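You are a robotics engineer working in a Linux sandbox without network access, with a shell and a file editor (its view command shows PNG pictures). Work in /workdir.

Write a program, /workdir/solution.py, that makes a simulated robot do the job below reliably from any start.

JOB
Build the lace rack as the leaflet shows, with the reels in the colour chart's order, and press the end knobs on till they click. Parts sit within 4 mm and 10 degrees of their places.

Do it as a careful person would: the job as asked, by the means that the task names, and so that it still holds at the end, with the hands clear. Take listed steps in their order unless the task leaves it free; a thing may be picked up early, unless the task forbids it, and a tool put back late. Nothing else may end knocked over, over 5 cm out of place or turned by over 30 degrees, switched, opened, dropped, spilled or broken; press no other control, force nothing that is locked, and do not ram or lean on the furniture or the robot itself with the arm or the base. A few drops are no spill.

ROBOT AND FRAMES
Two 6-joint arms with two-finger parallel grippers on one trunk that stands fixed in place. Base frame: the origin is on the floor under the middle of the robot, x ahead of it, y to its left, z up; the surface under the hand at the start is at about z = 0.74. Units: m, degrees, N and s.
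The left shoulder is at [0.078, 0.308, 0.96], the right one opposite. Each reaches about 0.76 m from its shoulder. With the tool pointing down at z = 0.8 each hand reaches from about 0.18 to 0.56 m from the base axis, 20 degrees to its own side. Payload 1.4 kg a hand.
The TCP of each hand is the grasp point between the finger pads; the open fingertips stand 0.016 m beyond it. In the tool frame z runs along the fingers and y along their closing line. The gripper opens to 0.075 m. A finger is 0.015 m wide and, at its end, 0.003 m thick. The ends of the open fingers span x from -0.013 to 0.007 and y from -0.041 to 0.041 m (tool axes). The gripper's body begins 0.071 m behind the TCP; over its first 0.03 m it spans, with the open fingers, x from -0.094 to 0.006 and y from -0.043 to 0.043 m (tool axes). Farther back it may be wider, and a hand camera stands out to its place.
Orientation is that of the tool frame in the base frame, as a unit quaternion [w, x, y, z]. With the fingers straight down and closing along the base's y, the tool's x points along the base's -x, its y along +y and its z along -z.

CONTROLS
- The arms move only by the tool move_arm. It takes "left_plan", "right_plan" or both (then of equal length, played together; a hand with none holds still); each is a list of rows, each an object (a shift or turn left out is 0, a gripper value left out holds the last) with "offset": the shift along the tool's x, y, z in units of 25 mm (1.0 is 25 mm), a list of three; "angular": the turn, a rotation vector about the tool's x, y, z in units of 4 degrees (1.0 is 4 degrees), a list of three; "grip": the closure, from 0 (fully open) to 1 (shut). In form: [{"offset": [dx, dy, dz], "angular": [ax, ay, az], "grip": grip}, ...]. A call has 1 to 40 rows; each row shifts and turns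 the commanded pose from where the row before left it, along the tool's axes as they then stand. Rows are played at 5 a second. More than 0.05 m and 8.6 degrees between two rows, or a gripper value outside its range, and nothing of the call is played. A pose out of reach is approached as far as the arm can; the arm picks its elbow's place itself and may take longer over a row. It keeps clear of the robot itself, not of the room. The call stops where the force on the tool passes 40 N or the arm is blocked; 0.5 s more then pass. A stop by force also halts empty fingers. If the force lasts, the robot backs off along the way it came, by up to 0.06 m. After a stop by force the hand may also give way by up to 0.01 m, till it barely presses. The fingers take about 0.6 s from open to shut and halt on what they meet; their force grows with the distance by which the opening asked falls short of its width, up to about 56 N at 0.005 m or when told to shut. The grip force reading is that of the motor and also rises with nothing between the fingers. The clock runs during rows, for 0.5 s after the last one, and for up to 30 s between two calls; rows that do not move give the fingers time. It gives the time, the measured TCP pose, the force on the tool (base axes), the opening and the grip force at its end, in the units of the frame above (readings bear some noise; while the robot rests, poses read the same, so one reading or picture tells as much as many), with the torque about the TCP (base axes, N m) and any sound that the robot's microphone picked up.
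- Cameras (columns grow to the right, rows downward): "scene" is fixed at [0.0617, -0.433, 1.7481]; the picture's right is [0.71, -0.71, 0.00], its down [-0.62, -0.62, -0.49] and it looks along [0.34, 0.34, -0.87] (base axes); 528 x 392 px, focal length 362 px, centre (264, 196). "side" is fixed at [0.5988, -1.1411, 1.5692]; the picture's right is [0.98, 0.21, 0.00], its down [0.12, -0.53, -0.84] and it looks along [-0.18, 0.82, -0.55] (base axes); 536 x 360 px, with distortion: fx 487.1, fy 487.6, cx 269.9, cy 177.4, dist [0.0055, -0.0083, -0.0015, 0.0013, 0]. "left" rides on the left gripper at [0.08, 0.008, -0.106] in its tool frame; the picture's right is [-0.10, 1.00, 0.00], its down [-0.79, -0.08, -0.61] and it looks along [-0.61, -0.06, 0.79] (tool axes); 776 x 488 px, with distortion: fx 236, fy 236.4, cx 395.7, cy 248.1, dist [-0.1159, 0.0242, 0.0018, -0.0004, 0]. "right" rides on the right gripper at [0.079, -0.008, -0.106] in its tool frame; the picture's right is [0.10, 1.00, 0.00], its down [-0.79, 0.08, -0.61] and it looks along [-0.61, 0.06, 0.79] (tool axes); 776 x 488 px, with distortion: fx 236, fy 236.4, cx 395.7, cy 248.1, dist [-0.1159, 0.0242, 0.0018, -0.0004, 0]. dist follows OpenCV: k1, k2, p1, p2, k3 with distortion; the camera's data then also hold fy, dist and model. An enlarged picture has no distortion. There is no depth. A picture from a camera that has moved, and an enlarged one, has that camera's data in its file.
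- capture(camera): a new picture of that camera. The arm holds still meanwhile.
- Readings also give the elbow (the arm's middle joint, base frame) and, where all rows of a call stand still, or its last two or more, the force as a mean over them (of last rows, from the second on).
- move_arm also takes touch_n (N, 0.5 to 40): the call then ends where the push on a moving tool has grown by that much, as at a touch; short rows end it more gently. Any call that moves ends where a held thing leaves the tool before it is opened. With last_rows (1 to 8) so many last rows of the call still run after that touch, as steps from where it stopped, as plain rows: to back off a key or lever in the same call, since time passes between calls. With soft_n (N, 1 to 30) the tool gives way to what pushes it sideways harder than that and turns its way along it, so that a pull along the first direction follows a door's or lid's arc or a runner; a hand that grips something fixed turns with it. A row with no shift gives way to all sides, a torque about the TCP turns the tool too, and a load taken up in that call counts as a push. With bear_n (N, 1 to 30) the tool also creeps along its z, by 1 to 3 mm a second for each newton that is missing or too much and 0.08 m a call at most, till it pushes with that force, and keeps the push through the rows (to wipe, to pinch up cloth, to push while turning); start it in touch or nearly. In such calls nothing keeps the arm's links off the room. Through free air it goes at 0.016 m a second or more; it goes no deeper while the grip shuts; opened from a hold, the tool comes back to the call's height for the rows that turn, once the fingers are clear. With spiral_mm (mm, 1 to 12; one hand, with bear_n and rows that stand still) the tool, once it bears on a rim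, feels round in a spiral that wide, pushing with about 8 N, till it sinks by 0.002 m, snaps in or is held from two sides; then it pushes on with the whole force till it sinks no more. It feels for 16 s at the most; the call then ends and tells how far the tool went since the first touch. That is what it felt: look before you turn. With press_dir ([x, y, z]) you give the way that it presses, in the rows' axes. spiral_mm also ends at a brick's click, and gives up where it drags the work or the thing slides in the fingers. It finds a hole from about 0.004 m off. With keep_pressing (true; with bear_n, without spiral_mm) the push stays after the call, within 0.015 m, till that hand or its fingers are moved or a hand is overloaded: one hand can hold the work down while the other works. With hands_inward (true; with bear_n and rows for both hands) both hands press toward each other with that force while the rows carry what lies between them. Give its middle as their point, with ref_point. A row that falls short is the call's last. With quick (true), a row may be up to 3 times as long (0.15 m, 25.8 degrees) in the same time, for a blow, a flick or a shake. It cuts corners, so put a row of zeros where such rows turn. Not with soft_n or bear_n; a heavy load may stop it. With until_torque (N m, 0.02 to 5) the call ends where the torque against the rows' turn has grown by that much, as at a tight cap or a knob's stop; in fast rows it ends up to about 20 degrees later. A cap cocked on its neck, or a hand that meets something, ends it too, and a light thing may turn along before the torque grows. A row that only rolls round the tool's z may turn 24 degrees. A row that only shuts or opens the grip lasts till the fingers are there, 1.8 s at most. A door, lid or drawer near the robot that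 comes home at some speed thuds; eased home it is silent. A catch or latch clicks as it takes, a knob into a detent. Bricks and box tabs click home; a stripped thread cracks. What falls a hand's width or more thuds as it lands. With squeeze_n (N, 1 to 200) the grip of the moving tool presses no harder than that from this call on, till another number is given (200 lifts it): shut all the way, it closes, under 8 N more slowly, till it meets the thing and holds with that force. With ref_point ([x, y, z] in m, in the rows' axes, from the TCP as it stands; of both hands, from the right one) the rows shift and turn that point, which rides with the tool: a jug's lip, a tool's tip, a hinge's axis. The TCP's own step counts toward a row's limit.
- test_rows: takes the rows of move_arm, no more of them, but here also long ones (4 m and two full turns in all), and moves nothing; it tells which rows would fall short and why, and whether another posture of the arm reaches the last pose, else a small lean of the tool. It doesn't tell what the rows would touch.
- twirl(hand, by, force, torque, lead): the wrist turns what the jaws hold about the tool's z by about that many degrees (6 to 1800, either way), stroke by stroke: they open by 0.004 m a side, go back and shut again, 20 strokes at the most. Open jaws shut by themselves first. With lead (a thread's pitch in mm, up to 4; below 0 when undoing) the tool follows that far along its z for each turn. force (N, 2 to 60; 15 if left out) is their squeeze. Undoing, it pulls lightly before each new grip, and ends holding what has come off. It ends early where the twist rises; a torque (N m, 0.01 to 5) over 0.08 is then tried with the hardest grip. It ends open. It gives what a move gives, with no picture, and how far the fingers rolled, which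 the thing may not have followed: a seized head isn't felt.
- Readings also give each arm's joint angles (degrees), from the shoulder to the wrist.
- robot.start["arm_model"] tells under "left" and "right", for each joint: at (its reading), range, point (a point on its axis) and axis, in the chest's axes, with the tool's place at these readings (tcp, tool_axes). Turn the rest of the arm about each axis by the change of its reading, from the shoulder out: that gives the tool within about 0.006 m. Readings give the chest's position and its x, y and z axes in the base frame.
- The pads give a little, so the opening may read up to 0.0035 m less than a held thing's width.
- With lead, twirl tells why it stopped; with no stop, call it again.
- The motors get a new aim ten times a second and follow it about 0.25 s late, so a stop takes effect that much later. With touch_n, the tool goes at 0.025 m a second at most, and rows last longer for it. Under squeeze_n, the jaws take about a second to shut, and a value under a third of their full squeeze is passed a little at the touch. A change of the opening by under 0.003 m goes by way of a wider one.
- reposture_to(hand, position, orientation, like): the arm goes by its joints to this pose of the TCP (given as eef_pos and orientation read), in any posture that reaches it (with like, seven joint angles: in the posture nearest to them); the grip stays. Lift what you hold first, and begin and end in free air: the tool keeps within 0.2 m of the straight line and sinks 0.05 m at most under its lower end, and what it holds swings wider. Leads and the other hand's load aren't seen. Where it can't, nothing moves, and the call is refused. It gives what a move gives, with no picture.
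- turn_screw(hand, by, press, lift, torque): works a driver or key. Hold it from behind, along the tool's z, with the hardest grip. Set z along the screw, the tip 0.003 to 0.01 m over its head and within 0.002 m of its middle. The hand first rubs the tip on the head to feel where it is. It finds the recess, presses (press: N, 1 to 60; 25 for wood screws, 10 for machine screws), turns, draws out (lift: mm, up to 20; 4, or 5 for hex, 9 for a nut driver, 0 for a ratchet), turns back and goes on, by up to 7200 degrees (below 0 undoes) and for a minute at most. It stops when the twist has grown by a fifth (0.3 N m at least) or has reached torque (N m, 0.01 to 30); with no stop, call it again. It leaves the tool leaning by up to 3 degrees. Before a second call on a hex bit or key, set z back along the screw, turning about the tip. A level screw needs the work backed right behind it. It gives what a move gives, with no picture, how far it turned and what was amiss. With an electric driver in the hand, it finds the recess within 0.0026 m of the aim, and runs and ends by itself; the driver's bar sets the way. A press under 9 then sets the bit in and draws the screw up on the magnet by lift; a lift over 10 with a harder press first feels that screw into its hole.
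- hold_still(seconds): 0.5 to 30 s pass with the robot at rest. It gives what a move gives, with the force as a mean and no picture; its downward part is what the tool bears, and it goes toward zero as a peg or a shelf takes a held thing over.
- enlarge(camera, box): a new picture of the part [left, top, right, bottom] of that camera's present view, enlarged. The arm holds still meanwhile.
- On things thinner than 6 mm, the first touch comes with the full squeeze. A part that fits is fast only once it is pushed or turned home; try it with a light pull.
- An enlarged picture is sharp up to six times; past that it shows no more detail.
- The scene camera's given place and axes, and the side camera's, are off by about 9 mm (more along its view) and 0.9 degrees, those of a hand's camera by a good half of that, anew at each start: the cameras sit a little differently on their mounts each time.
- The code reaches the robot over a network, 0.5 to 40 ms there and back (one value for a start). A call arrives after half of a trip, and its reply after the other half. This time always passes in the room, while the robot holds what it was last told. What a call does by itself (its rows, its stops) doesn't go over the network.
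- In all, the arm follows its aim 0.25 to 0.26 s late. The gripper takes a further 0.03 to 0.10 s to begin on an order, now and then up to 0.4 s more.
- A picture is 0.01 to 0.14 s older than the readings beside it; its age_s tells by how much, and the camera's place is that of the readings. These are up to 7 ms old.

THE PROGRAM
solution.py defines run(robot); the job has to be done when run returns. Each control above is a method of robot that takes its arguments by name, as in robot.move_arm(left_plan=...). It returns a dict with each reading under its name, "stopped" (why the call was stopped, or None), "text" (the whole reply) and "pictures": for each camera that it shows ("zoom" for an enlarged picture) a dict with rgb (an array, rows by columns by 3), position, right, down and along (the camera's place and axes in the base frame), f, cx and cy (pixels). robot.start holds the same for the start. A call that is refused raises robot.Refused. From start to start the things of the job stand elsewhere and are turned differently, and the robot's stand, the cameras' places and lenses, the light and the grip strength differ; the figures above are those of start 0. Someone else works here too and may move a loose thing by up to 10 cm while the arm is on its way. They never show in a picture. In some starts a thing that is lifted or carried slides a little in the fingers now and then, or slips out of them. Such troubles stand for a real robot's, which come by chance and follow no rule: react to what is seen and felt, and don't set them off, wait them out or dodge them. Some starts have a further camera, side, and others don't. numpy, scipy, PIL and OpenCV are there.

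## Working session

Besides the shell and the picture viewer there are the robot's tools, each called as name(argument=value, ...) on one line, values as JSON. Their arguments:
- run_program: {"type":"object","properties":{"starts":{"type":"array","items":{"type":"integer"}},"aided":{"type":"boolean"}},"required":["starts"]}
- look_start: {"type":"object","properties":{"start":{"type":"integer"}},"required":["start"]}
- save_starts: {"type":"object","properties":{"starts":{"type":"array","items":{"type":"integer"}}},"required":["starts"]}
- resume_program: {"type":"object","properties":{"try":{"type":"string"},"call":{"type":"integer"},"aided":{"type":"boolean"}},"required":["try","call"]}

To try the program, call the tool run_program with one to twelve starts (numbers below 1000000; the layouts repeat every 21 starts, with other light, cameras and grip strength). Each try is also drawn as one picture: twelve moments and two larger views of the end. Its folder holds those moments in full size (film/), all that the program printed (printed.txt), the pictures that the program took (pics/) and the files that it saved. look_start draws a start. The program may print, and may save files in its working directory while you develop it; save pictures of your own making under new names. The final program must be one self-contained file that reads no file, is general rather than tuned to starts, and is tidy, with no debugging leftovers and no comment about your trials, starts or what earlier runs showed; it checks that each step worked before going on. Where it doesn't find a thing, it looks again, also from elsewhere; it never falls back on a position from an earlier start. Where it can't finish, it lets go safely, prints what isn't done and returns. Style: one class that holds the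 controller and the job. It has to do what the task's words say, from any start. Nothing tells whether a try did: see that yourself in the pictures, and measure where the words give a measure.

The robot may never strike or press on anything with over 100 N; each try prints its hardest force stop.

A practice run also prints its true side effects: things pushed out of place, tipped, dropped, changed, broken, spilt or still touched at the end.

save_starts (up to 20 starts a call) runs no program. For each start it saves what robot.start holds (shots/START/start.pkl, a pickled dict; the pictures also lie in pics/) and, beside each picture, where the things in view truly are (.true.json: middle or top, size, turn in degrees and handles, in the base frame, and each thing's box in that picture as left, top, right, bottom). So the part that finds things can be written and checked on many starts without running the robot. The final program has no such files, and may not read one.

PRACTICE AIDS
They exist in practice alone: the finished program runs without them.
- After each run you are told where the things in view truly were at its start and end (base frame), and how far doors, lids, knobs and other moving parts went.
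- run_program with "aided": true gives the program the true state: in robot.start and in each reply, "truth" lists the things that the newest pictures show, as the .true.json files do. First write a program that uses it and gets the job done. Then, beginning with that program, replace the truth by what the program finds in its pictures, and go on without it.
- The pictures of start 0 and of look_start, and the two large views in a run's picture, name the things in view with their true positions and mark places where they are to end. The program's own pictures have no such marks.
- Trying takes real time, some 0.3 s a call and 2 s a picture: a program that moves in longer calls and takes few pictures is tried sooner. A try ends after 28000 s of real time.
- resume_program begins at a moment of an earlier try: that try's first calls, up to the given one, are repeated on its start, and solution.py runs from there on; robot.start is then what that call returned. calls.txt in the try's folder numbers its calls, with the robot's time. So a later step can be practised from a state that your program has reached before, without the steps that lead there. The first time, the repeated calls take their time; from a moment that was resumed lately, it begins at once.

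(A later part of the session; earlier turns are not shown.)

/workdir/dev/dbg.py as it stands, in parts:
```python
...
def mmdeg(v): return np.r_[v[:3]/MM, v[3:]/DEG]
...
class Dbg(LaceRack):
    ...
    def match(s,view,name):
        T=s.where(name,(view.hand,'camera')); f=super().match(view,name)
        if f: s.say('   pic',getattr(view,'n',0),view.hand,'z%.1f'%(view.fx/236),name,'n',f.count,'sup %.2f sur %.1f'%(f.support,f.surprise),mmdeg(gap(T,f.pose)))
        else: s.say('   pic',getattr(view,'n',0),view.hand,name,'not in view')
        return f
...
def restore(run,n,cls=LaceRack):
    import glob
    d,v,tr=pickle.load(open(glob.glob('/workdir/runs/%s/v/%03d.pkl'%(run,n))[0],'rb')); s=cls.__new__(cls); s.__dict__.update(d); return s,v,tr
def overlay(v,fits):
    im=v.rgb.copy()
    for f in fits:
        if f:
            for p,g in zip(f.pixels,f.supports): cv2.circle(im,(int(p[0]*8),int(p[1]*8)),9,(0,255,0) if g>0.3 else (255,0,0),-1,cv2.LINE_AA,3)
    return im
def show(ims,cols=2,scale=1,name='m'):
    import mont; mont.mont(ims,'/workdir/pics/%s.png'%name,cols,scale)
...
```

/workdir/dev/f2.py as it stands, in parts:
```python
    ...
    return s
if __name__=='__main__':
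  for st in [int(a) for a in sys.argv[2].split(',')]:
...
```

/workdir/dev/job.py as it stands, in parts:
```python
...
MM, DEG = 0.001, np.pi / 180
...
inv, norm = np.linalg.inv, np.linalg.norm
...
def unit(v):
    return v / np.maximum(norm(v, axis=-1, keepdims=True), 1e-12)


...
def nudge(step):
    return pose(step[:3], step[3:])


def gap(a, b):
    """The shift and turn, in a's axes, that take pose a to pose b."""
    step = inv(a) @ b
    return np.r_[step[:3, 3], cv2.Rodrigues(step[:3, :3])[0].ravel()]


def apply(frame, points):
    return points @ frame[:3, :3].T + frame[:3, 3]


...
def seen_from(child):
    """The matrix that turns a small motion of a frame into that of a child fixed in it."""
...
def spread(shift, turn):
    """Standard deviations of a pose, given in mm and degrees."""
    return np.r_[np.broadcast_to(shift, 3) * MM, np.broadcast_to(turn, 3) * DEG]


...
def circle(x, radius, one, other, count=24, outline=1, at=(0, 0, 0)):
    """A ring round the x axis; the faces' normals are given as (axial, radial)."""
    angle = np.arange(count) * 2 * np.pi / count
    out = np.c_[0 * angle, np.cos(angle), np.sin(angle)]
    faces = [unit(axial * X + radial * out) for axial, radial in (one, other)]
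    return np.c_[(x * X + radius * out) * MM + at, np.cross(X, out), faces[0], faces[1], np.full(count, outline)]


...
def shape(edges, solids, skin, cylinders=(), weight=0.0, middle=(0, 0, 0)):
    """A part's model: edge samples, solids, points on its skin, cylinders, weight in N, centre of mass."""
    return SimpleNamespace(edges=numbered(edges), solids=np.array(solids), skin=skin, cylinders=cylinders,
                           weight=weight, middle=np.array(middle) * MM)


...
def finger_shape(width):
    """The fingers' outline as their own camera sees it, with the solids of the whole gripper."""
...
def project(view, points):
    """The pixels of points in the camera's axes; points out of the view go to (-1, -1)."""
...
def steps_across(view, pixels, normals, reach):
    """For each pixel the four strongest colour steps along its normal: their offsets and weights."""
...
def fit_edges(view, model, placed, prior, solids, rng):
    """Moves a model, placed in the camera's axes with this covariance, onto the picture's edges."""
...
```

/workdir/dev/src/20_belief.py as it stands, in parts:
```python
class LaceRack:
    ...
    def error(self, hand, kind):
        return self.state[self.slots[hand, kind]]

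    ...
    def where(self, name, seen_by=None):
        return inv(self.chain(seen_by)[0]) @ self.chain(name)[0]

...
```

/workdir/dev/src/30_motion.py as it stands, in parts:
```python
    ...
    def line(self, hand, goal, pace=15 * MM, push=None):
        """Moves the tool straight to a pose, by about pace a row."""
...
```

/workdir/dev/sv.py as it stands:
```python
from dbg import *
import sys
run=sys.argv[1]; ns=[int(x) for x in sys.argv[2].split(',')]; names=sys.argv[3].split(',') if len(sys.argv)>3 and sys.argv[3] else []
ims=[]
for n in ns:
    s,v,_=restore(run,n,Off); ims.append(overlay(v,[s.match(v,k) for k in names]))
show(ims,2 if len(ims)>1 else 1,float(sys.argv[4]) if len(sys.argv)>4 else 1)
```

```bash
cd /workdir; F='cut -c1-160'; grep -v ' pic ' runs/020_start3/trace.txt | sed -n '/at grasp first knob/,$p' | $F; for s in 24 45; do echo == $s; sed -n '/at grasp red/,$p' runs/020_start$s/trace.txt | $F | sed 's/belief-truth/b-t/' | head -34; done
```

```text
  304 242 at grasp first knob [ 0.2  0.1  0.4 -0.3 -0.   0.1] 0.0216
  333 257 head [ 0.1  0.1  1.   0.  -0.2  0.3] 0.0184
  346 264 at grasp first knob [-0.7  1.1 -0.  -0.2 -0.  -0.1] 0.0220
  355 271 knob [23.9  2.9 28.8] [-3.9 -1.6 -3.7  0.2 -0.8  2.2]
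  358 273 knob [8.4 2.5 1.7]
  359 274   line up [ 0.4 -0.  -0.4]
  361 275 by joints [-5.1 -0.1 -1.4]
  361 275    truth low rod [355. 109. 818.] yaw 10.0 tilt 93 | belief-truth [ 0.4 -0.8  1.6] yaw -89.7
  362 276 press 3 [-6.4  0.1 -0.7] [-68.2   0.4   2.2] [-0.9, 4.9, 3.0] [-4.9, -11.8, 4.2]
  364 277   >> ['heard: snap']
  364 277 press 6 [-13.2  -0.5   0.9] [-66.9   0.2   2.3] [-1.5, 5.4, 2.9] [-4.0, -10.3, 2.4]
  365 278 press 10 [-14.2  -0.5   1.4] [-67.1   0.    2.5] [-1.6, 8.9, 2.1] [-3.6, -13.5, 1.2]
  365 279    truth low rod [355. 109. 818.] yaw 11.0 tilt 93 | belief-truth [ 0.5 -0.7  1.6] yaw -89.6
  366 280 press 14 [-15.   -0.5   1.7] [-67.    0.3   3.3] [0.6, 11.6, -1.3] [-4.1, -16.8, 3.7]
  368 281 press 18 [-15.9  -0.6   2.5] [-66.7   0.7   3.3] [-3.1, 13.3, 1.6] [-3.5, -20.1, 0.4]
  369 282 press 22 [-16.8  -0.2   2.8] [-66.4   0.6   3.8] [-0.4, 19.1, -1.9] [-3.3, -23.9, 2.0]
  369 283    truth low rod [355. 109. 818.] yaw 11.0 tilt 93 | belief-truth [ 0.5 -0.6  1.6] yaw -89.6
  370 284 press 26 [-17.5   0.2   3.5] [-66.9   0.7   3.1] [3.1, 21.6, -2.9] [-5.2, -26.8, 0.9]
  372 285 press 30 [-18.8   0.3   4. ] [-66.6   1.    2.8] [-3.0, 22.9, 2.4] [-3.2, -29.6, 0.4]
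  375 286 press 0 [-11.7   1.2  -0.4] [-70.7   1.6   1.4] [-0.1, 0.3, -2.3] [-3.0, -3.0, 2.7]
  375 287    truth low rod [356. 109. 818.] yaw 10.0 tilt 93 | belief-truth [-0.5 -0.6  1.6] yaw -89.6
  376 288 pull [-10.8   1.6  -1. ]
  388 295 knob at [ 97.  -73.1  64. ]
  388 295    truth low rod [355. 110. 819.] yaw 10.0 tilt 93 | belief-truth [ 0.5 -1.6  0.6] yaw -89.6
  402 303 at grasp second knob [ 0.5  0.7  0.4 -0.  -0.  -0.2] 0.0220
  426 317 head [-0.1  0.2 -0.6  0.1 -0.1 -0. ] 0.0187
  438 324 at grasp second knob [-0.5  0.7  0.4  0.  -0.1 -0. ] 0.0216
  447 331 knob [21.5 -0.8 20.2] [-1.5 -5.   3.1  0.6 -0.4  0.7]
  449 333 knob [10.3  1.7 -0.2]
  450 334   line up [ 0.5 -1.  -1.5]
  451 335   line up [-1.2  1.6  1.9]
  452 336   line up [-0.9  1.5  2. ]
  453 337   line up [-1.8  0.4  2.3]
  454 338 by joints [-8.2 -0.2 -0.9]
  454 338    truth middle rod [429. 108. 854.] yaw 180.0 tilt 90 | belief-truth [ 1.5 -1.4  1.2] yaw -90.1
  456 339 press 3 [-9.7  0.4 -0.1] [-68.6   0.3   4. ] [5.0, 8.9, 1.3] [-3.6, -8.8, 3.3]
  457 340   >> ['heard: snap']
  457 340 press 6 [-15.4  -0.9   1.7] [-66.9  -0.4   4.3] [-5.4, 3.7, 2.0] [-2.4, -6.5, 2.8]
  458 341 press 10 [-16.4  -0.8   2.3] [-66.8  -0.7   4.9] [2.3, 8.9, -1.9] [-5.5, -10.3, 1.1]
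  458 342    truth middle rod [430. 107. 855.] yaw -180.0 tilt 90 | belief-truth [ 0.5 -0.4  0.2] yaw -90.1
  460 343 press 14 [-17.6  -0.8   2.9] [-66.3  -1.    4.6] [-3.0, 9.9, 0.3] [-4.1, -12.8, 0.9]
  461 344 press 18 [-18.6  -1.    3.2] [-65.7  -0.6   5.2] [3.5, 15.1, -2.4] [-3.6, -17.9, -0.1]
  463 345 press 22 [-19.8  -1.5   3.7] [-65.3  -1.    5.9] [0.2, 17.7, -2.7] [-0.4, -18.6, 2.2]
  463 346    truth middle rod [430. 107. 855.] yaw 180.0 tilt 90 | belief-truth [ 0.5 -0.4  0.2] yaw -90.1
  464 347 press 26 [-20.7  -1.7   4.4] [-64.4  -0.8   5.4] [0.6, 22.1, 0.5] [-0.4, -22.5, 0.5]
  466 348 press 30 [-21.5  -2.2   4.7] [-63.9  -1.3   6.1] [3.7, 25.7, -2.6] [-1.6, -26.0, 1.0]
  468 349 press 0 [-13.3   0.9  -0.1] [-69.8   0.5   3.9] [0.5, -0.3, 1.3] [-3.6, -1.6, 0.9]
  468 350    truth middle rod [430. 107. 854.] yaw 180.0 tilt 90 | belief-truth [ 0.5 -0.5  1.2] yaw -90.1
  470 351 pull [-12.2   1.9  -0.4]
  482 358 knob at [ 97.8   0.7 101.9]
  482 358    truth middle rod [430. 108. 854.] yaw 176.0 tilt 91 | belief-truth [ 0.5 -1.5  1.1] yaw -90.1
== 24
  199 171 at grasp red [ 0.5 -0.5  0.2  0.   0.  -0. ] 0.0178
  200 173    pic 56 right z4.2 red n 54 sup 0.89 sur 1.7 [-1.2 -0.1  0.3 -0.2  0.3 -0.3]
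  206 175    pic 57 right z1.0 upright n 49 sup 0.73 sur 2.4 [-2.6 -2.   2.4  0.3 -0.1  0.1]
  206 175    pic 57 right z1.0 low rod n 48 sup 0.69 sur 1.2 [-0.5 -0.   0.2 -0.  -1.   0.3]
  206 175    pic 57 right z1.0 red n 55 sup 0.64 sur 1.7 [-0.3  0.3 -0.5  0.2  0.1 -0. ]
  206 175 bore [25.3  0.6 -3.7]
  207 177    pic 58 left z1.6 low rod n 56 sup 0.79 sur 1.5 [ 1.1  0.3 -0.1  0.   0.7  0.4]
  207 177    pic 58 left z1.6 red n 69 sup 0.58 sur 0.7 [-0.4 -0.8 -0.1 -0.1 -0.   0. ]
  207 177 bore left [13.  -0.9  1.5]
  207 178    pic 59 right z2.8 low rod n 48 sup 0.81 sur 2.6 [-1.5 -0.5  0.3  0.  -0.4  0.3]
  207 178    pic 59 right z2.8 red n 55 sup 0.83 sur 0.8 [-0.2 -0.1 -0.  -0.  -0.  -0.1]
  207 178 bore [14.2 -0.8  0.4]
  207 178    truth red [355.  20. 820.] yaw 152.0 tilt 90 | b-t [ 2.  -0.7 -0.2] yaw 90.3
  207 178    truth low rod [355. 109. 820.] yaw 0.0 tilt 90 | b-t [ 1.4 -1.   0.5] yaw -89.1
  209 179   line up [ 0.4 -0.8 -0.2]
  211 180 by joints [ 0.7 -2.1  1.3]
  211 180 MISSED ROD
  212 182    pic 60 right z1.0 upright n 43 sup 0.78 sur 1.7 [-1.   0.8  2.5  0.1  0.1 -0. ]
  212 182    pic 60 right z1.0 low rod n 48 sup 0.71 sur 0.8 [ 0.3 -0.3 -0.2  0.  -0.1  0. ]
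  212 182    pic 60 right z1.0 red n 55 sup 0.64 sur 1.3 [-0.1  0.2 -0.3  0.1  0.  -0. ]
  212 182 bore [23.2 -0.5 -1.4]
  214 184    pic 61 left z1.7 low rod n 54 sup 0.77 sur 0.5 [ 0.1 -0.  -0.1  0.   0.1 -0.1]
  214 184    pic 61 left z1.7 red n 69 sup 0.59 sur 1.8 [-0.7 -1.3  1.  -0.1  0.   0.1]
  214 184 bore left [13.   1.3  0.9]
  214 185    pic 62 right z2.8 low rod n 48 sup 0.76 sur 2.0 [-0.8 -0.5 -0.2 -0.  -0.4  0.3]
  214 185    pic 62 right z2.8 red n 55 sup 0.85 sur 0.6 [-0.1 -0.1  0.1 -0.  -0.  -0.1]
  214 185 bore [13.9  1.2  0.3]
  214 185    truth red [358.  21. 820.] yaw 140.0 tilt 90 | b-t [ 0.7 -1.4 -0.2] yaw 90.6
  214 185    truth low rod [355. 109. 819.] yaw 0.0 tilt 90 | b-t [ 1.3 -1.   1.4] yaw -89.2
  215 186   line up [ 0.  -0.3  0.4]
  217 187 by joints [ 0.7 -1.7  1.4]
  217 187 MISSED ROD
  219 189    pic 63 right z1.0 upright n 45 sup 0.77 sur 1.6 [-0.6  0.5  2.4  0.   0.1 -0. ]
  219 189    pic 63 right z1.0 low rod n 48 sup 0.72 sur 0.7 [ 0.5 -0.3 -0.2  0.   0.  -0. ]
== 45
  191 165 at grasp red [-0.1 -1.8  0.3  0.4  0.3  0.1] 0.0176
  193 167    pic 52 right z4.1 red n 50 sup 0.85 sur 3.2 [-1.9 -0.4  0.1 -0.4 -0.5  0.1]
  199 169    pic 53 right z1.5 upright n 60 sup 0.68 sur 2.2 [-2.3 -2.1  1.7 -0.2 -0.   0.1]
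  199 169    pic 53 right z1.5 low rod n 49 sup 0.76 sur 1.1 [ 0.1 -0.2  0.1  0.  -0.8  0.1]
  199 169    pic 53 right z1.5 red n 43 sup 0.69 sur 1.5 [-0.3  0.  -0.5  0.1 -0.1  0.1]
  199 169 bore [27.7 -0.  -3.3]
  200 171    pic 54 left z1.7 low rod n 57 sup 0.69 sur 1.7 [ 1.5 -0.6  0.4 -0.   0.4 -0.1]
  200 171    pic 54 left z1.7 red n 71 sup 0.65 sur 1.2 [-1.2 -0.5 -0.2 -0.   0.3 -0. ]
  200 171 bore left [14.   0.4 -0.4]
  200 172    pic 55 right z2.7 low rod n 48 sup 0.78 sur 1.6 [-0.7 -0.3 -0.1  0.  -0.4  0.2]
  200 172    pic 55 right z2.7 red n 43 sup 0.80 sur 0.8 [-0.2 -0.  -0.1 -0.   0.  -0. ]
  200 172 bore [14.8  0.4 -1.1]
  200 172    truth red [354.  19. 819.] yaw 0.0 tilt 90 | b-t [ 1.3 -0.4 -0. ] yaw 89.2
  200 172    truth low rod [355. 109. 820.] yaw -1.0 tilt 90 | b-t [ 0.9 -1.1  0.4] yaw -90.6
  202 173   line up [-1.2 -0.2 -0.3]
  204 174 by joints [ 0.1 -1.5  0.9]
  204 174 MISSED ROD
  205 176    pic 56 right z1.5 upright n 54 sup 0.70 sur 1.8 [-0.5  0.1  2.4 -0.2  0.1 -0.1]
  205 176    pic 56 right z1.5 low rod n 48 sup 0.76 sur 0.4 [ 0.2 -0.2 -0.1  0.  -0.1 -0.1]
  205 176    pic 56 right z1.5 red n 50 sup 0.74 sur 0.9 [-0.1  0.1 -0.3  0.  -0.  -0. ]
  205 176 bore [25.9  0.5 -0.8]
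  207 178    pic 57 left z1.7 low rod n 54 sup 0.76 sur 0.6 [-0.2 -0.   0.  -0.   0.3  0.1]
  207 178    pic 57 left z1.7 red n 69 sup 0.63 sur 1.8 [-1.4 -0.8  0.8 -0.   0.3 -0. ]
  207 178 bore left [13.2 -0.6  0.4]
  207 179    pic 58 right z2.7 low rod n 48 sup 0.77 sur 1.8 [-0.4 -0.3 -0.3 -0.  -0.4  0.2]
  207 179    pic 58 right z2.7 red n 50 sup 0.80 sur 0.4 [-0.1 -0.  -0.  -0.  -0.   0. ]
  207 179 bore [13.9 -0.6  0.1]
  207 179    truth red [354.  20. 820.] yaw -1.0 tilt 90 | b-t [ 0.6 -0.3 -0. ] yaw 89.0
  207 179    truth low rod [355. 108. 819.] yaw -1.0 tilt 90 | b-t [0.9 0.1 1.3] yaw -90.5
  208 180   line up [-1.  -0.8  0.1]
  210 181 by joints [ 0.3 -1.7  1.1]
  210 181 MISSED ROD
  211 183    pic 59 right z1.5 upright n 51 sup 0.71 sur 1.6 [ 0.1  0.6  2.1 -0.   0.1 -0.1]
  211 183    pic 59 right z1.5 low rod n 49 sup 0.80 sur 0.5 [ 0.2 -0.2 -0.1  0.  -0.  -0.1]
```

```bash
cd /workdir; for s in 3 24 45; do echo == $s; grep -v ' pic ' runs/020_start$s/trace.txt | sed -n '/at grasp red/,/at grasp first/p' | grep -E 'line up|by joints|MISSED|truth' | sed 's/belief-truth/b-t/; s/yaw.*|//; s/ yaw.*//' | cut -c10-100 | head -44 | paste - - ; done; cd dev; python3 sv.py 020_start24 57,58,59,60 red,"low rod" 0.8 >/dev/null
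```

```text
== 3
    truth red [354.  21. 820.]  b-t [ 1.  -1.3  0.3]	    truth low rod [355. 108. 819.]  b-t [ 0.4 -0.2  1.5]
   line up [ 0.3 -0.  -0.3]	 by joints [-22.7  -0.7   0.7]
 by joints [-0.4 -0.1  1. ] [-9.6, -13.9, -2.3]	    truth red [355. 106. 818.]  b-t [0.3 0.6 1.3]
    truth low rod [355. 108. 819.]  b-t [ 0.4 -0.6  1.5]	    truth orange [355.  21. 817.]  b-t [ 0.5 -0.3  1.5]
    truth low rod [355. 108. 819.]  b-t [ 0.3 -0.1  1.7]	   line up [0.5 0.5 0. ]
 by joints [-22.6  -1.6   0.5]	 by joints [ 0.5 -0.4  1.2] [-5.0, -10.3, -0.7]
    truth orange [355.  91. 818.]  b-t [ 0.2 -0.   1.4]	    truth low rod [355. 108. 819.]  b-t [ 0.3 -0.2  1.8]
    truth yellow [356.  21. 818.]  b-t [0.  0.  1.1]	    truth low rod [355. 108. 819.]  b-t [ 0.2 -0.1  1.8]
   line up [-0.  -0.4 -0.6]	 by joints [-17.9   0.8   0.4]
 by joints [ 0.3 -0.  -0.2] [-4.3, -9.4, 0.8]	    truth yellow [355.  72. 818.]  b-t [ 0.7 -0.3  1.1]
    truth low rod [355. 108. 819.]  b-t [ 0.3 -0.   1.8]	    truth green [355.  21. 816.]  b-t [ 0.5 -1.1  1. ]
    truth low rod [355. 108. 819.]  b-t [0.3 0.1 1.7]	   line up [ 0.6 -0.5 -0.5]
 by joints [-22.   -0.7   0. ]	 by joints [-0.6 -0.2 -0.1] [-1.2, -5.2, 0.4]
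    truth green [355.  54. 818.]  b-t [1.1 0.3 0.8]	    truth low rod [355. 108. 819.]  b-t [0.4 0.1 1.7]
== 24
    truth red [355.  20. 820.]  b-t [ 2.  -0.7 -0.2]	    truth low rod [355. 109. 820.]  b-t [ 1.4 -1.   0.5]
   line up [ 0.4 -0.8 -0.2]	 by joints [ 0.7 -2.1  1.3]
 MISSED ROD	    truth red [358.  21. 820.]  b-t [ 0.7 -1.4 -0.2]
    truth low rod [355. 109. 819.]  b-t [ 1.3 -1.   1.4]	   line up [ 0.  -0.3  0.4]
 by joints [ 0.7 -1.7  1.4]	 MISSED ROD
    truth red [356.  21. 820.]  b-t [ 2.  -1.  -0.1]	    truth low rod [355. 109. 819.]  b-t [ 1.3 -1.   1.3]
   line up [ 0.3 -0.   0.1]	 by joints [ 1.1 -1.   1.5]
 MISSED ROD	    truth red [357.  23. 821.]  b-t [ 1.3 -0.5  0.1]
    truth low rod [355. 109. 819.]  b-t [ 1.2 -0.2  1.4]	   line up [-0.5 -0.6  0.4]
 by joints [ 1.7 -1.7  1.6]	 MISSED ROD
== 45
    truth red [354.  19. 819.]  b-t [ 1.3 -0.4 -0. ]	    truth low rod [355. 109. 820.]  b-t [ 0.9 -1.1  0.4]
   line up [-1.2 -0.2 -0.3]	 by joints [ 0.1 -1.5  0.9]
 MISSED ROD	    truth red [354.  20. 820.]  b-t [ 0.6 -0.3 -0. ]
    truth low rod [355. 108. 819.]  b-t [0.9 0.1 1.3]	   line up [-1.  -0.8  0.1]
 by joints [ 0.3 -1.7  1.1]	 MISSED ROD
    truth red [355.  20. 820.]  b-t [ 0.8 -0.7 -0. ]	    truth low rod [355. 108. 819.]  b-t [0.9 0.2 1.2]
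   line up [-0.3 -0.5  0.7]	 by joints [ 0.3 -2.1  1.8]
 MISSED ROD	    truth red [355.  20. 820.]  b-t [ 1.  -0.7  0.1]
    truth low rod [355. 108. 819.]  b-t [1.  0.3 1.2]	   line up [-0.8 -0.9  0.5]
 by joints [ 0.4 -1.9  1.8]	 MISSED ROD
```

View /workdir/pics/m.png

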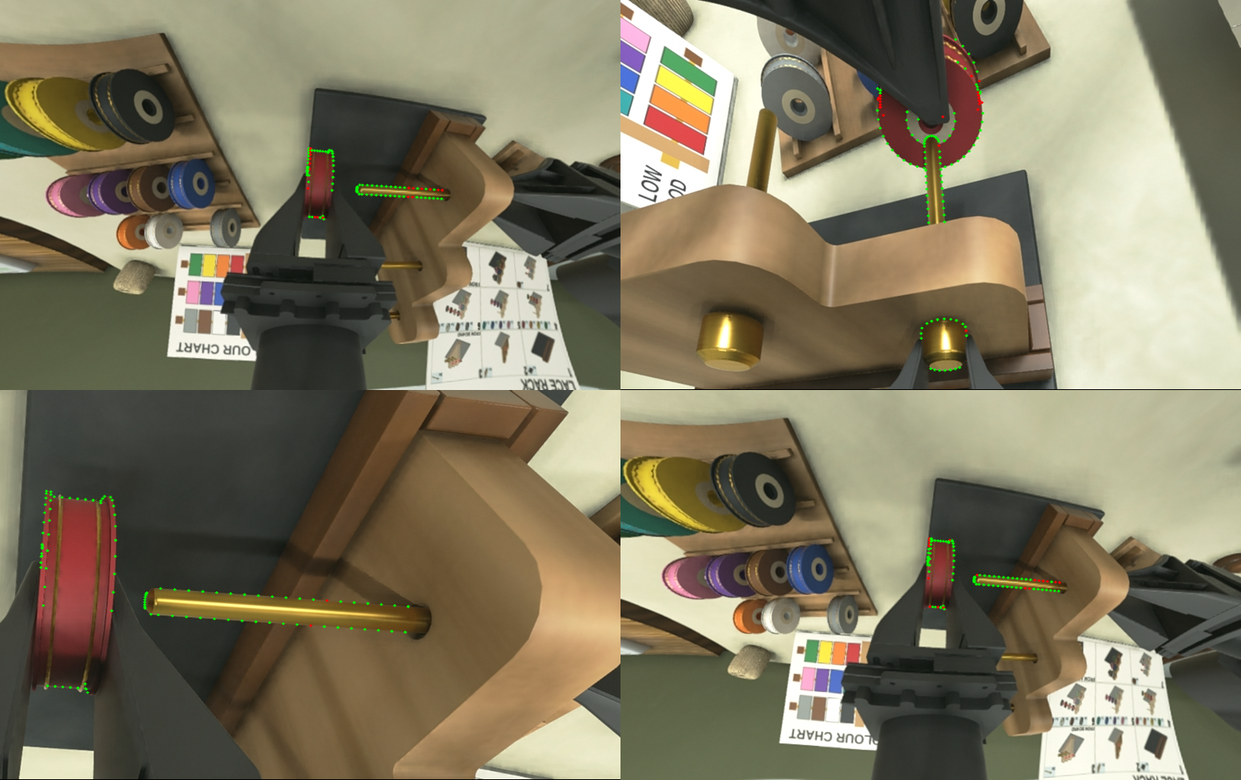

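```bash
cd /workdir/dev; cat > z1.py <<'E'
from dbg import *
ims=[]
for run in('020_start24','020_start45','020_start3'):
    n=[int(l.split()[3]) for l in open('../runs/%s/trace.txt'%run) if 'left' in l and ' red n' in l][0]
    s,v,_=restore(run,n,Off); print(run,s.where('red','right')[:3,3]/MM, s.error('right','tool')/MM, s.error('right','camera')/MM)
    C=inv(s.where(('left','camera'))); c=project(v,apply(C,s.where('red')[:3,3])).astype(int); im=v.rgb.copy()
    k=5; x0,y0=c[0]-60,c[1]-70; im=cv2.resize(im[y0:y0+130,x0:x0+120],None,fx=k,fy=k,interpolation=cv2.INTER_CUBIC)
    side=np.sign(apply(s.where('left','right'),np.zeros(3))[1]); e=finger_shape(s.arms['right'].width).edges[:,:3]; e=e[e[:,1]*side>0]
    for p in project(v,apply(C@s.where('right'),e)): cv2.circle(im,(int((p[0]-x0+.5)*k),int((p[1]-y0+.5)*k)),2,(0,255,0),-1)
    ims.append(im)
show(ims,3,0.75)
E
python3 z1.py
```

```text
020_start24 [-4.6 -1.  24.3] [-0.1  1.  -7.6 -0.3 -0.6 -0.7] [ 0.2 -0.1 -4.5  6.7 -7.8  6.1]
020_start45 [-3.8 -1.2 24.8] [ 0.3  0.7 -6.1 -6.7 -0.8 -0.2] [  3.4  -0.2  -1.1   3.8 -13.2  -4.5]
020_start3 [-4.  -0.9 24.1] [-3.7  0.8  1.7 -5.8  1.4 -0.3] [  2.9  -3.  -12.    3.3  -3.4   3.7]
```

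View /workdir/pics/m.png

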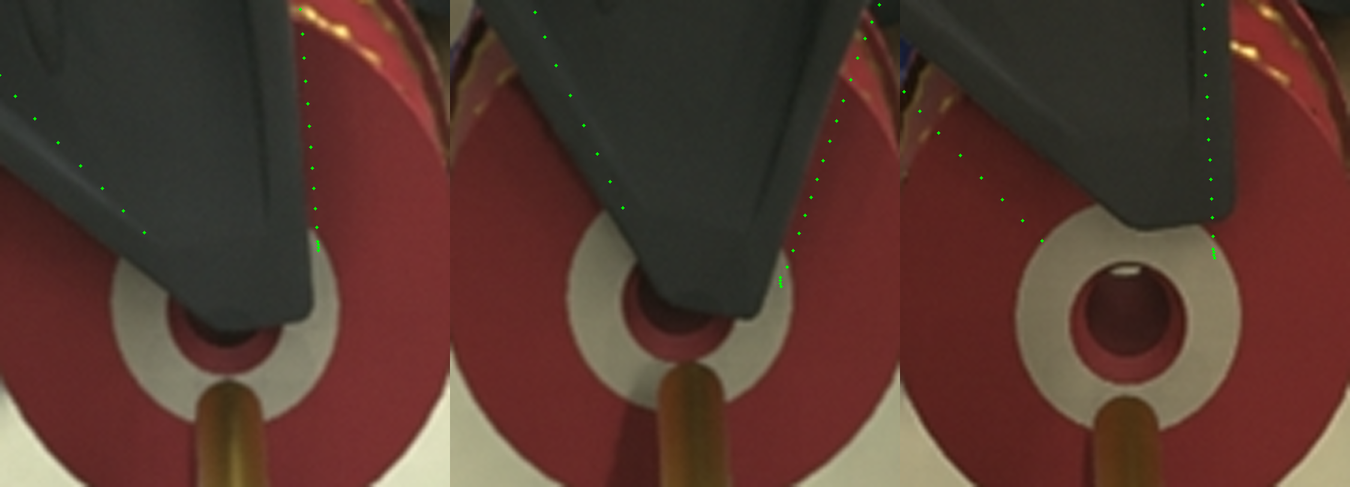

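```bash
cd /workdir; for s in 3 24 45; do grep -E 'left left|right right|z[0-9.]+ (left|right) n' runs/020_start$s/trace.txt | cut -c1-150; done; cd dev; cat > z2.py <<'E'
from dbg import *
ims=[]
for run in('020_start24','020_start45','020_start3'):
    s,v,_=restore(run,12,Off); s.verbose=True
    v.rgb=np.max([restore(run,n)[1].rgb for n in(8,10,12)],0); f=s.match(v,'right'); ims.append(overlay(v,[f])); print(np.sqrt(np.diag(inv(f.information+np.eye(6))))/spread(1,1), (s.arms['right'].mount[:3,3])/MM, s.arms['right'].width)
show(ims,2,0.8)
E
python3 z2.py
```

```text
   17  11    pic 6 left z2.3 left n 112 sup 0.89 sur 1.1 [ 1.2  1.9  0.7 -0.2  0.3 -0. ]
   28  21    pic 12 right z2.4 right n 112 sup 0.73 sur 2.4 [-5.9 -1.8  3.2 -0.2 -0.2 -0.1]
   17  11    pic 6 left z2.3 left n 112 sup 0.68 sur 1.4 [ 2.1  0.  -4.1  0.2 -0.   0.1]
   29  21    pic 12 right z2.4 right n 112 sup 0.52 sur 1.6 [ 0.1 -0.9 -4.  -0.1 -0.5 -0.4]
   16  11    pic 6 left z2.3 left n 112 sup 0.83 sur 1.3 [ 0.5  1.9 -3.3  0.2  0.1 -0. ]
   28  21    pic 12 right z2.4 right n 112 sup 0.65 sur 2.2 [-0.  -2.5 -4.3 -0.7 -0.3  0. ]
   pic 12 right z2.4 right n 112 sup 0.52 sur 1.6 [ 0.1 -0.9 -4.  -0.1 -0.5 -0.4]
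[0.2 0.3 0.4 0.3 0.3 0.6] [  79.4   -8.8 -106. ] 0.075
   pic 12 right z2.4 right n 112 sup 0.65 sur 2.2 [-0.  -2.5 -4.3 -0.7 -0.3  0. ]
[0.2 0.2 0.4 0.3 0.3 0.4] [  79.6   -8.8 -105.8] 0.075
   pic 12 right z2.4 right n 112 sup 0.73 sur 2.4 [-5.9 -1.8  3.2 -0.2 -0.2 -0.1]
[0.2 0.3 0.4 0.3 0.3 0.5] [  79.    -7.4 -105.9] 0.0749
```

View /workdir/pics/m.png

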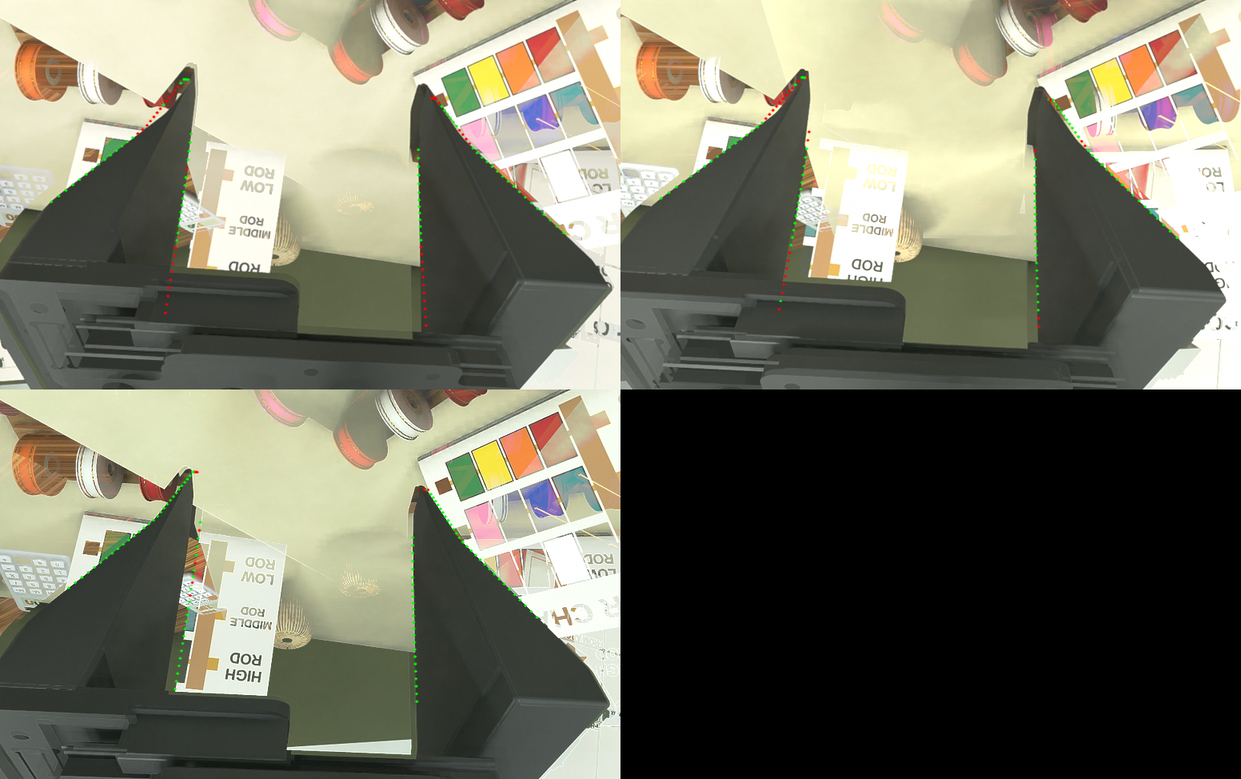

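```bash
cd /workdir/dev; cat > z2.py <<'E'
from dbg import *
ims=[]
for run,n in(('020_start3',6),('020_start45',12)):
    s,v,_=restore(run,n,Off); print(v.rgb.shape,v.fx,v.cx,v.cy)
    g=(255*(np.clip(v.rgb/200.,0,1))**0.55).astype(np.uint8)
    for x0 in(150,470): ims.append(cv2.resize(g[60:290,x0:x0+160],None,fx=2.1,fy=2.1,interpolation=cv2.INTER_CUBIC))
show(ims,4,1)
E
python3 z2.py
```

```text
(487, 776, 3) 550.4 382.4 168.5
(487, 776, 3) 557.1 383.7 170.3
```

View /workdir/pics/m.png

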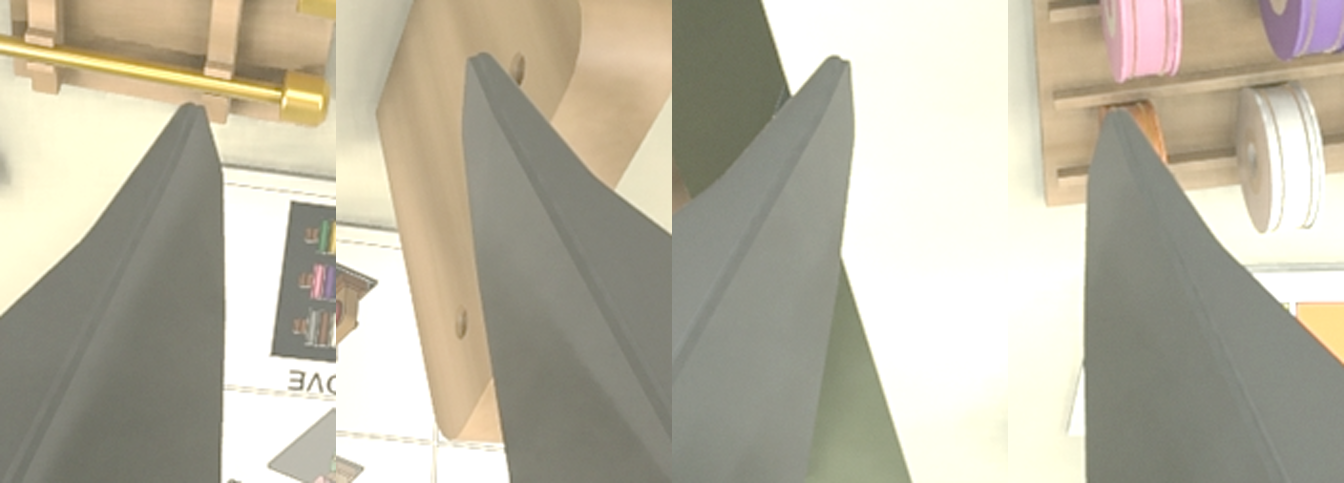

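```bash
cd /workdir/dev; cat > z3.py <<'E'
from dbg import *
def comp(run,ns):
    vs=[restore(run,n)[1] for n in ns]; v=vs[-1]; out=[]
    for u in vs:
        k=v.fx/u.fx; ky=v.fy/u.fy; M=np.array([[k,0,v.cx-k*u.cx],[0,ky,v.cy-ky*u.cy]]); out.append(cv2.warpAffine(u.rgb,M,v.rgb.shape[1::-1]))
    v.rgb=np.max(out,0); return v
if __name__=='__main__':
  S=7; A=np.full((110*S,110*S,3),255,np.uint8); B=np.full((110*S,50*S,3),255,np.uint8); cols=[(255,0,0),(0,160,0),(0,0,255),(200,0,200),(0,180,180),(150,150,0)]; k=0
  for run in('020_start3','020_start24','020_start45'):
    last=max(int(f[-7:-4]) for f in glob.glob('../runs/%s/v/*.pkl'%run)); s,_,_=restore(run,min(last,62),Off)
    for h,ns in(('left',(2,4,6)),('right',(8,10,12))):
        v=comp(run,ns); C=nudge(s.error(h,'tool')*[0,0,1,0,0,0])@s.where((h,'camera'),h); print(run,h,mmdeg(s.error(h,'tool')),mmdeg(gap(s.arms[h].mount,C)),C[:3,3]/MM)
        g=cv2.GaussianBlur(v.rgb.max(2),(0,0),0.7); m=(g<105).astype(np.uint8); c=max(cv2.findContours(m,cv2.RETR_EXTERNAL,cv2.CHAIN_APPROX_NONE)[0],key=len)[:,0]
        d=np.c_[(c[:,0]-v.cx)/v.fx,(c[:,1]-v.cy)/v.fy,np.ones(len(c))]@C[:3,:3].T; o=C[:3,3]
        for side in(1,-1):
            t=(side*.0375-o[1])/d[:,1]; P=(o+t[:,None]*d)[t>0]/MM
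            for x,_,z in P: cv2.circle(A,(int(np.clip((x+80)*S,-9,9999)),int(np.clip((30-z)*S,-9,9999))),1,cols[k],-1)
            t=(.006-o[0])/d[:,0]; P=(o+t[:,None]*d)/MM
            for _,y,z in P[P[:,1]*side>0]: cv2.circle(B,(int(np.clip((abs(y)-37.5+10)*S,-9,9999)),int(np.clip((30-z)*S,-9,9999))),1,cols[k],-1)
        k+=1
  for im,x0 in((A,80),(B,10)):
    for i in range(0,110,10): cv2.line(im,(0,i*S),(9999,i*S),(190,)*3); cv2.line(im,(i*S,0),(i*S,9999),(190,)*3); cv2.putText(im,str(30-i),(0,i*S+12),0,.4,(0,0,0)); cv2.putText(im,str(i-x0),(i*S+2,24),0,.4,(0,0,0))
  cv2.imwrite('../pics/m.png',np.hstack([A,B])[...,::-1])
E
python3 z3.py
```

```text
020_start3 left [-0.  -0.5 -0.7  0.2  0.1 -0. ] [-0.5  1.8 -4.2 -0.4 -0.2 -0.2] [  80.4    6.8 -110.1]
020_start3 right [-4.1  1.1  2.3 -0.4  0.  -0. ] [  3.3  -4.4 -10.2   0.2  -0.3   0.3] [  89.    -5.1 -111.3]
020_start24 left [ 0.5 -0.6 -1.1  0.3 -0.2 -0. ] [ 3.3  0.6  3.2 -0.2  0.3 -0. ] [  76.9   10.8 -103.4]
020_start24 right [-0.6  1.  -7.2 -0.1  0.  -0. ] [  0.2   4.4 -10.1   0.4  -0.4   0.4] [  82.2   -8.9 -116.6]
020_start45 left [ 0.2 -0.2  0.1  0.3 -0.1 -0.1] [-1.5 -2.2  1.7 -0.2  0.  -0. ] [  80.8    6.4 -103.1]
020_start45 right [-0.1  0.8 -5.5 -0.4 -0.1 -0. ] [ 3.5  3.1 -5.3  0.2 -0.7 -0.2] [  80.7   -5.4 -111.9]
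```

View /workdir/pics/m.png

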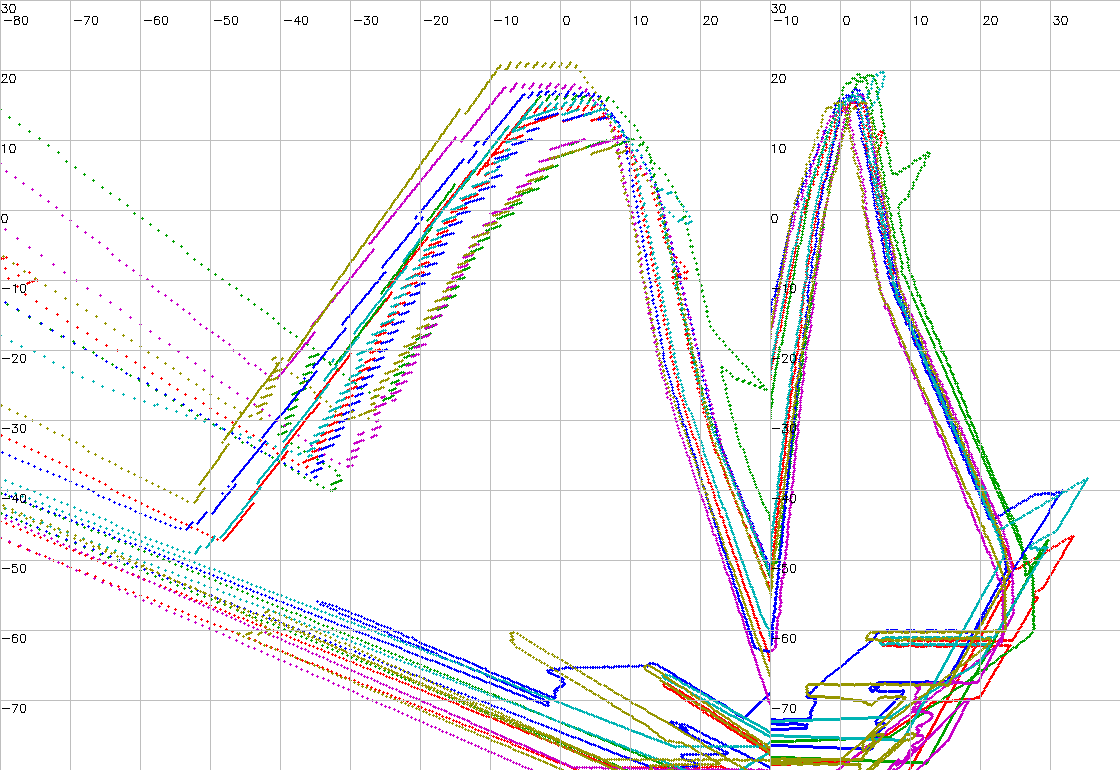

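```bash
cd /workdir/dev; cat > z4.py <<'E'
from z3 import *
from scipy.optimize import least_squares
data=[]
for run in ['014_start%d'%k for k in(0,1,4,7,9,10,12,19)]+['020_start3','020_start24','020_start45']:
    s,_,_=restore(run,12,Off)
    if run[:3]=='020': s,_,_=restore(run,62,Off)
    for h,ns in(('left',(2,4,6)),('right',(8,10,12))):
        v=comp(run,ns); data.append([run,h,v,s.arms[h].mount,nudge(s.error(h,'tool')*[0,0,1,0,0,0])@s.where((h,'camera'),h)])
Y0=0.3
def segs(p):
    xb,xc,y1,y2,ze,y3,xd=p
    return [((6,Y0,16),(6,y1,16),3),((6,y1,16),(6,y2,ze),12),((6,y2,ze),(6,y3,-40),12),((6,Y0,16),(xb,Y0,16),6),((xb,Y0,16),(xd,Y0,-8),10),((xd,Y0,-8),(xc,Y0,-32),10)]
def pts(p):
    P=[];T=[]
    for side in(1,-1):
        for a,b,n in segs(p):
            a,b=[np.array([q[0],side*(37.5+q[1]),q[2]])*MM for q in(a,b)]; t=(np.arange(n)[:,None]+1)/(n+1); P.append(a+t*(b-a)); T.append(np.tile(unit(b-a),(n,1)))
    return np.vstack(P),np.vstack(T)
def px(v,C,P): Q=apply(inv(C),P); return np.c_[Q[:,0]/Q[:,2]*v.fx+v.cx,Q[:,1]/Q[:,2]*v.fy+v.cy]
p=np.array([-6,-38,3,7,-11,20,-22.]); ds=np.zeros((len(data),6))
# start mounts from old model
for i,(run,h,v,M,ref) in enumerate(data):
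    f=fit_edges(v,finger_shape(OPEN),inv(M),seen_from(inv(M))@np.diag(spread((4,4,7),.5)**2)@seen_from(inv(M)).T,None,np.random.default_rng(0)); ds[i]=gap(M,inv(f.pose))/spread(1,1)
for reach in(10,5,3,3):
    P,T=pts(p); obs=[]
    for (run,h,v,M,ref),d in zip(data,ds):
        C=M@nudge(d*spread(1,1)); u=px(v,C,P); n=unit(px(v,C,P+1e-5*T)-u)[:,::-1]*[1,-1]; o,w=steps_across(v,u,n,reach); obs.append((u+o[:,:1]*n,n,w[:,0]))
    def res(x):
        P,_=pts(x[:7]); r=[]
        for (run,h,v,M,ref),d,(u,n,w) in zip(data,x[7:].reshape(-1,6),obs):
            r+=[((px(v,M@nudge(d*spread(1,1)),P)-u)*n).sum(1)*w/0.5,d/[4,4,7,.5,.5,.5]]
        return np.concatenate(r)
    o=least_squares(res,np.r_[p,ds.ravel()],loss='soft_l1',max_nfev=12); p,ds=o.x[:7],o.x[7:].reshape(-1,6); r=o.fun.reshape(len(data),-1)[:,:-6]*.5; print(np.round(p,2).tolist(),np.median(np.abs(r)))
print(np.median(r,0))
for (run,h,v,M,ref),d in zip(data,ds):
    C=M@nudge(d*spread(1,1)); tip=np.array([0,0,.016]); print(run,h,d,(apply(inv(C),tip)-apply(inv(ref),tip))@C[:3,:3].T/MM if run[:3]=='020' else '')
print(ds.mean(0),ds.std(0))
E
python3 z4.py
```

```text
[-5.9, -40.47, 3.11, 7.6, -11.63, 18.91, -25.09] 0.14901460604426842
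[-6.1, -40.43, 3.11, 7.65, -11.73, 18.95, -24.99] 0.1578858032992344
[-6.12, -40.55, 3.11, 7.61, -11.85, 18.77, -25.1] 0.15775182686240788
[-6.13, -40.57, 3.11, 7.6, -11.86, 18.76, -25.1] 0.15813569321610138
[ 1.1  0.1 -0.4  0.   0.  -0.   0.1 -0.   0.   0.  -0.  -0.  -0.  -0.  -0.   0.  -0.   0.1  0.   0.  -0.  -0.  -0.   0.   0.   0.  -0.  -0.   0.1  0.1  0.1  0.1 -0.
 -0.4 -0.2 -0.   0.2  0.4  0.5  0.6  0.4  0.1 -0.1 -0.4 -0.4 -0.3 -0.3 -0.3 -0.3 -0.2 -0.1 -0.1  0.1 -1.   0.1  0.4  0.1  0.1  0.   0.  -0.   0.  -0.  -0.  -0.   0.
 -0.   0.  -0.   0.   0.1 -0.   0.   0.   0.   0.   0.1  0.   0.   0.  -0.  -0.1 -0.1 -0.1 -0.1  0.   0.5  0.3  0.  -0.1 -0.3 -0.6 -0.6 -0.3 -0.1  0.1  0.4  0.3  0.3
  0.2  0.  -0.  -0.1 -0.2  0.1  0.1]
014_start0 left [ 1.4 -3.   7.   1.3  0.1  0.5] 
014_start0 right [-0.6  0.3  0.2  1.1  0.4  0.2] 
014_start1 left [ 4.1 -2.1 -2.2  1.7 -0.8  0.2] 
014_start1 right [-1.3  5.  -4.2  1.6 -0.3 -0.3] 
014_start4 left [-1.4  1.  -0.9  1.  -0.1 -0.3] 
014_start4 right [ 0.7  4.5 -1.8  0.9  0.1 -0. ] 
014_start7 left [-0.9  6.1  3.   0.9 -0.4  0.4] 
014_start7 right [ 0.3  3.3  3.5  0.6  0.4 -0.7] 
014_start9 left [-2.3 -2.  -0.9  0.9 -0.3 -0.1] 
014_start9 right [ 4.5  4.2 -3.   1.2 -0.1  0.2] 
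014_start10 left [-2.2  0.7  0.2  1.3 -0.2  0.2] 
014_start10 right [ 5.1  5.3 -4.4  0.9  0.4 -0.5] 
014_start12 left [ 0.8  5.8 -1.6  1.4 -0.3 -0.2] 
014_start12 right [ 2.5  3.4  2.9  0.8  0.2 -0. ] 
014_start19 left [-6.3  2.5 -7.6  1.2 -0.2  0.1] 
014_start19 right [-1.   2.8  9.1  0.6  0.5  0.1] 
020_start3 left [ 0.2  5.5 -3.6  1.2 -0.6 -0.3] [-0.2  0.1 -0.4]
020_start3 right [ 1.2  0.5 -7.5  1.4  0.7  0.2] [ 2.7 -0.8 -1.1]
020_start24 left [ 4.7  3.9  2.4  0.8 -0.4  0.2] [-0.3  0.2  1.2]
020_start24 right [ -0.8   7.3 -10.9   1.5   0.3  -0.3] [-0.8 -0.9  0.9]
020_start45 left [-0.5  1.2  1.8  1.2 -0.4 -0. ] [-0.1  0.1  0. ]
020_start45 right [ 2.9  6.3 -6.6  1.4  0.1 -0.1] [-1.  -1.6  1.3]
[ 0.5  2.8 -1.1  1.1 -0.  -0. ] [2.7 2.9 4.7 0.3 0.4 0.3]
```

```bash
cd /workdir/dev; python3 - <<'E'
s=open('z4.py').read()
s=s.replace("xb,xc,y1,y2,ze,y3,xd=p","xb,xc,y1,y2,ze,y3,xd,xe,k=p")
s=s.replace("return [((6,Y0,16),(6,y1,16),3),((6,y1,16),(6,y2,ze),12),((6,y2,ze),(6,y3,-40),12),((6,Y0,16),(xb,Y0,16),6),((xb,Y0,16),(xd,Y0,-8),10),((xd,Y0,-8),(xc,Y0,-32),10)]",
"return [((6,Y0,16),(6,y1,16),1),((6,y1,16),(6+k/2,y2,ze),12),((6+k/2,y2,ze),(6+k,y3,-40),12),((6,Y0,16),(xb,Y0,16),6),((xb,Y0,16),(xe,Y0,4),6),((xe,Y0,4),(xd,Y0,-12),8),((xd,Y0,-12),(xc,Y0,-32),8)]")
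s=s.replace("np.array([-6,-38,3,7,-11,20,-22.])","np.array([-6,-40,3,7.6,-11.8,18.8,-27.,-16,0])").replace("[:7]","[:9]").replace("[7:]","[9:]").replace("print(run,h,d,","run[:3]=='020' and print(run,h,d,")
open('z4.py','w').write(s)
E
python3 z4.py
```

```text
[-4.87, -39.16, 3.07, 5.94, -15.33, 12.75, -26.42, -16.04, 6.61] 0.1057293373117118
[-4.77, -39.19, 3.07, 5.89, -15.38, 12.43, -26.52, -16.06, 6.57] 0.09135476573777976
[-4.76, -39.2, 3.07, 5.88, -15.38, 12.42, -26.49, -16.05, 6.59] 0.09097582687058978
[-4.76, -39.2, 3.07, 5.88, -15.39, 12.4, -26.49, -16.05, 6.6] 0.0889647991246183
[ 0.1  0.   0.   0.   0.   0.   0.   0.   0.  -0.  -0.  -0.  -0.  -0.   0.1  0.   0.1  0.   0.1  0.   0.   0.   0.  -0.   0.  -0.   0.   0.  -0.   0.  -0.   0.1  0.
  0.  -0.  -0.1 -0.1  0.   0.2  0.1  0.1  0.1  0.1  0.  -0.  -0.1 -0.1 -0.1 -0.1 -0.2 -0.1 -0.  -0.1  0.   0.   0.  -0.   0.   0.   0.   0.  -0.  -0.   0.   0.   0.
  0.   0.  -0.   0.  -0.   0.   0.  -0.   0.   0.  -0.   0.  -0.  -0.1 -0.  -0.  -0.  -0.  -0.  -0.  -0.   0.1  0.1  0.2 -0.  -0.2 -0.1 -0.1 -0.1 -0.  -0.   0.1  0.1
  0.   0.   0.   0.   0.  -0.   0. ]
020_start3 left [-1.9  2.4 -3.9 -0.   0.2 -0.2] [-0.2  0.2 -0.4]
020_start3 right [ 3.1 -1.6 -7.8  0.6  0.   0.2] [ 2.8 -0.9 -0.8]
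020_start24 left [ 1.6  0.9  1.9 -0.4  0.7  0.3] [-0.3  0.4  1.4]
020_start24 right [  2.    4.2 -11.3   0.3  -0.6  -0.3] [-0.7 -1.   0.9]
020_start45 left [-2.6 -1.2  1.5  0.2  0.3  0. ] [-0.1  0.2  0.2]
020_start45 right [ 4.7  3.3 -6.9  0.2 -0.6 -0.2] [-1.  -1.6  1.4]
[ 0.4  0.2 -1.5  0.1 -0.  -0. ] [3.4 2.4 4.7 0.4 0.5 0.3]
```

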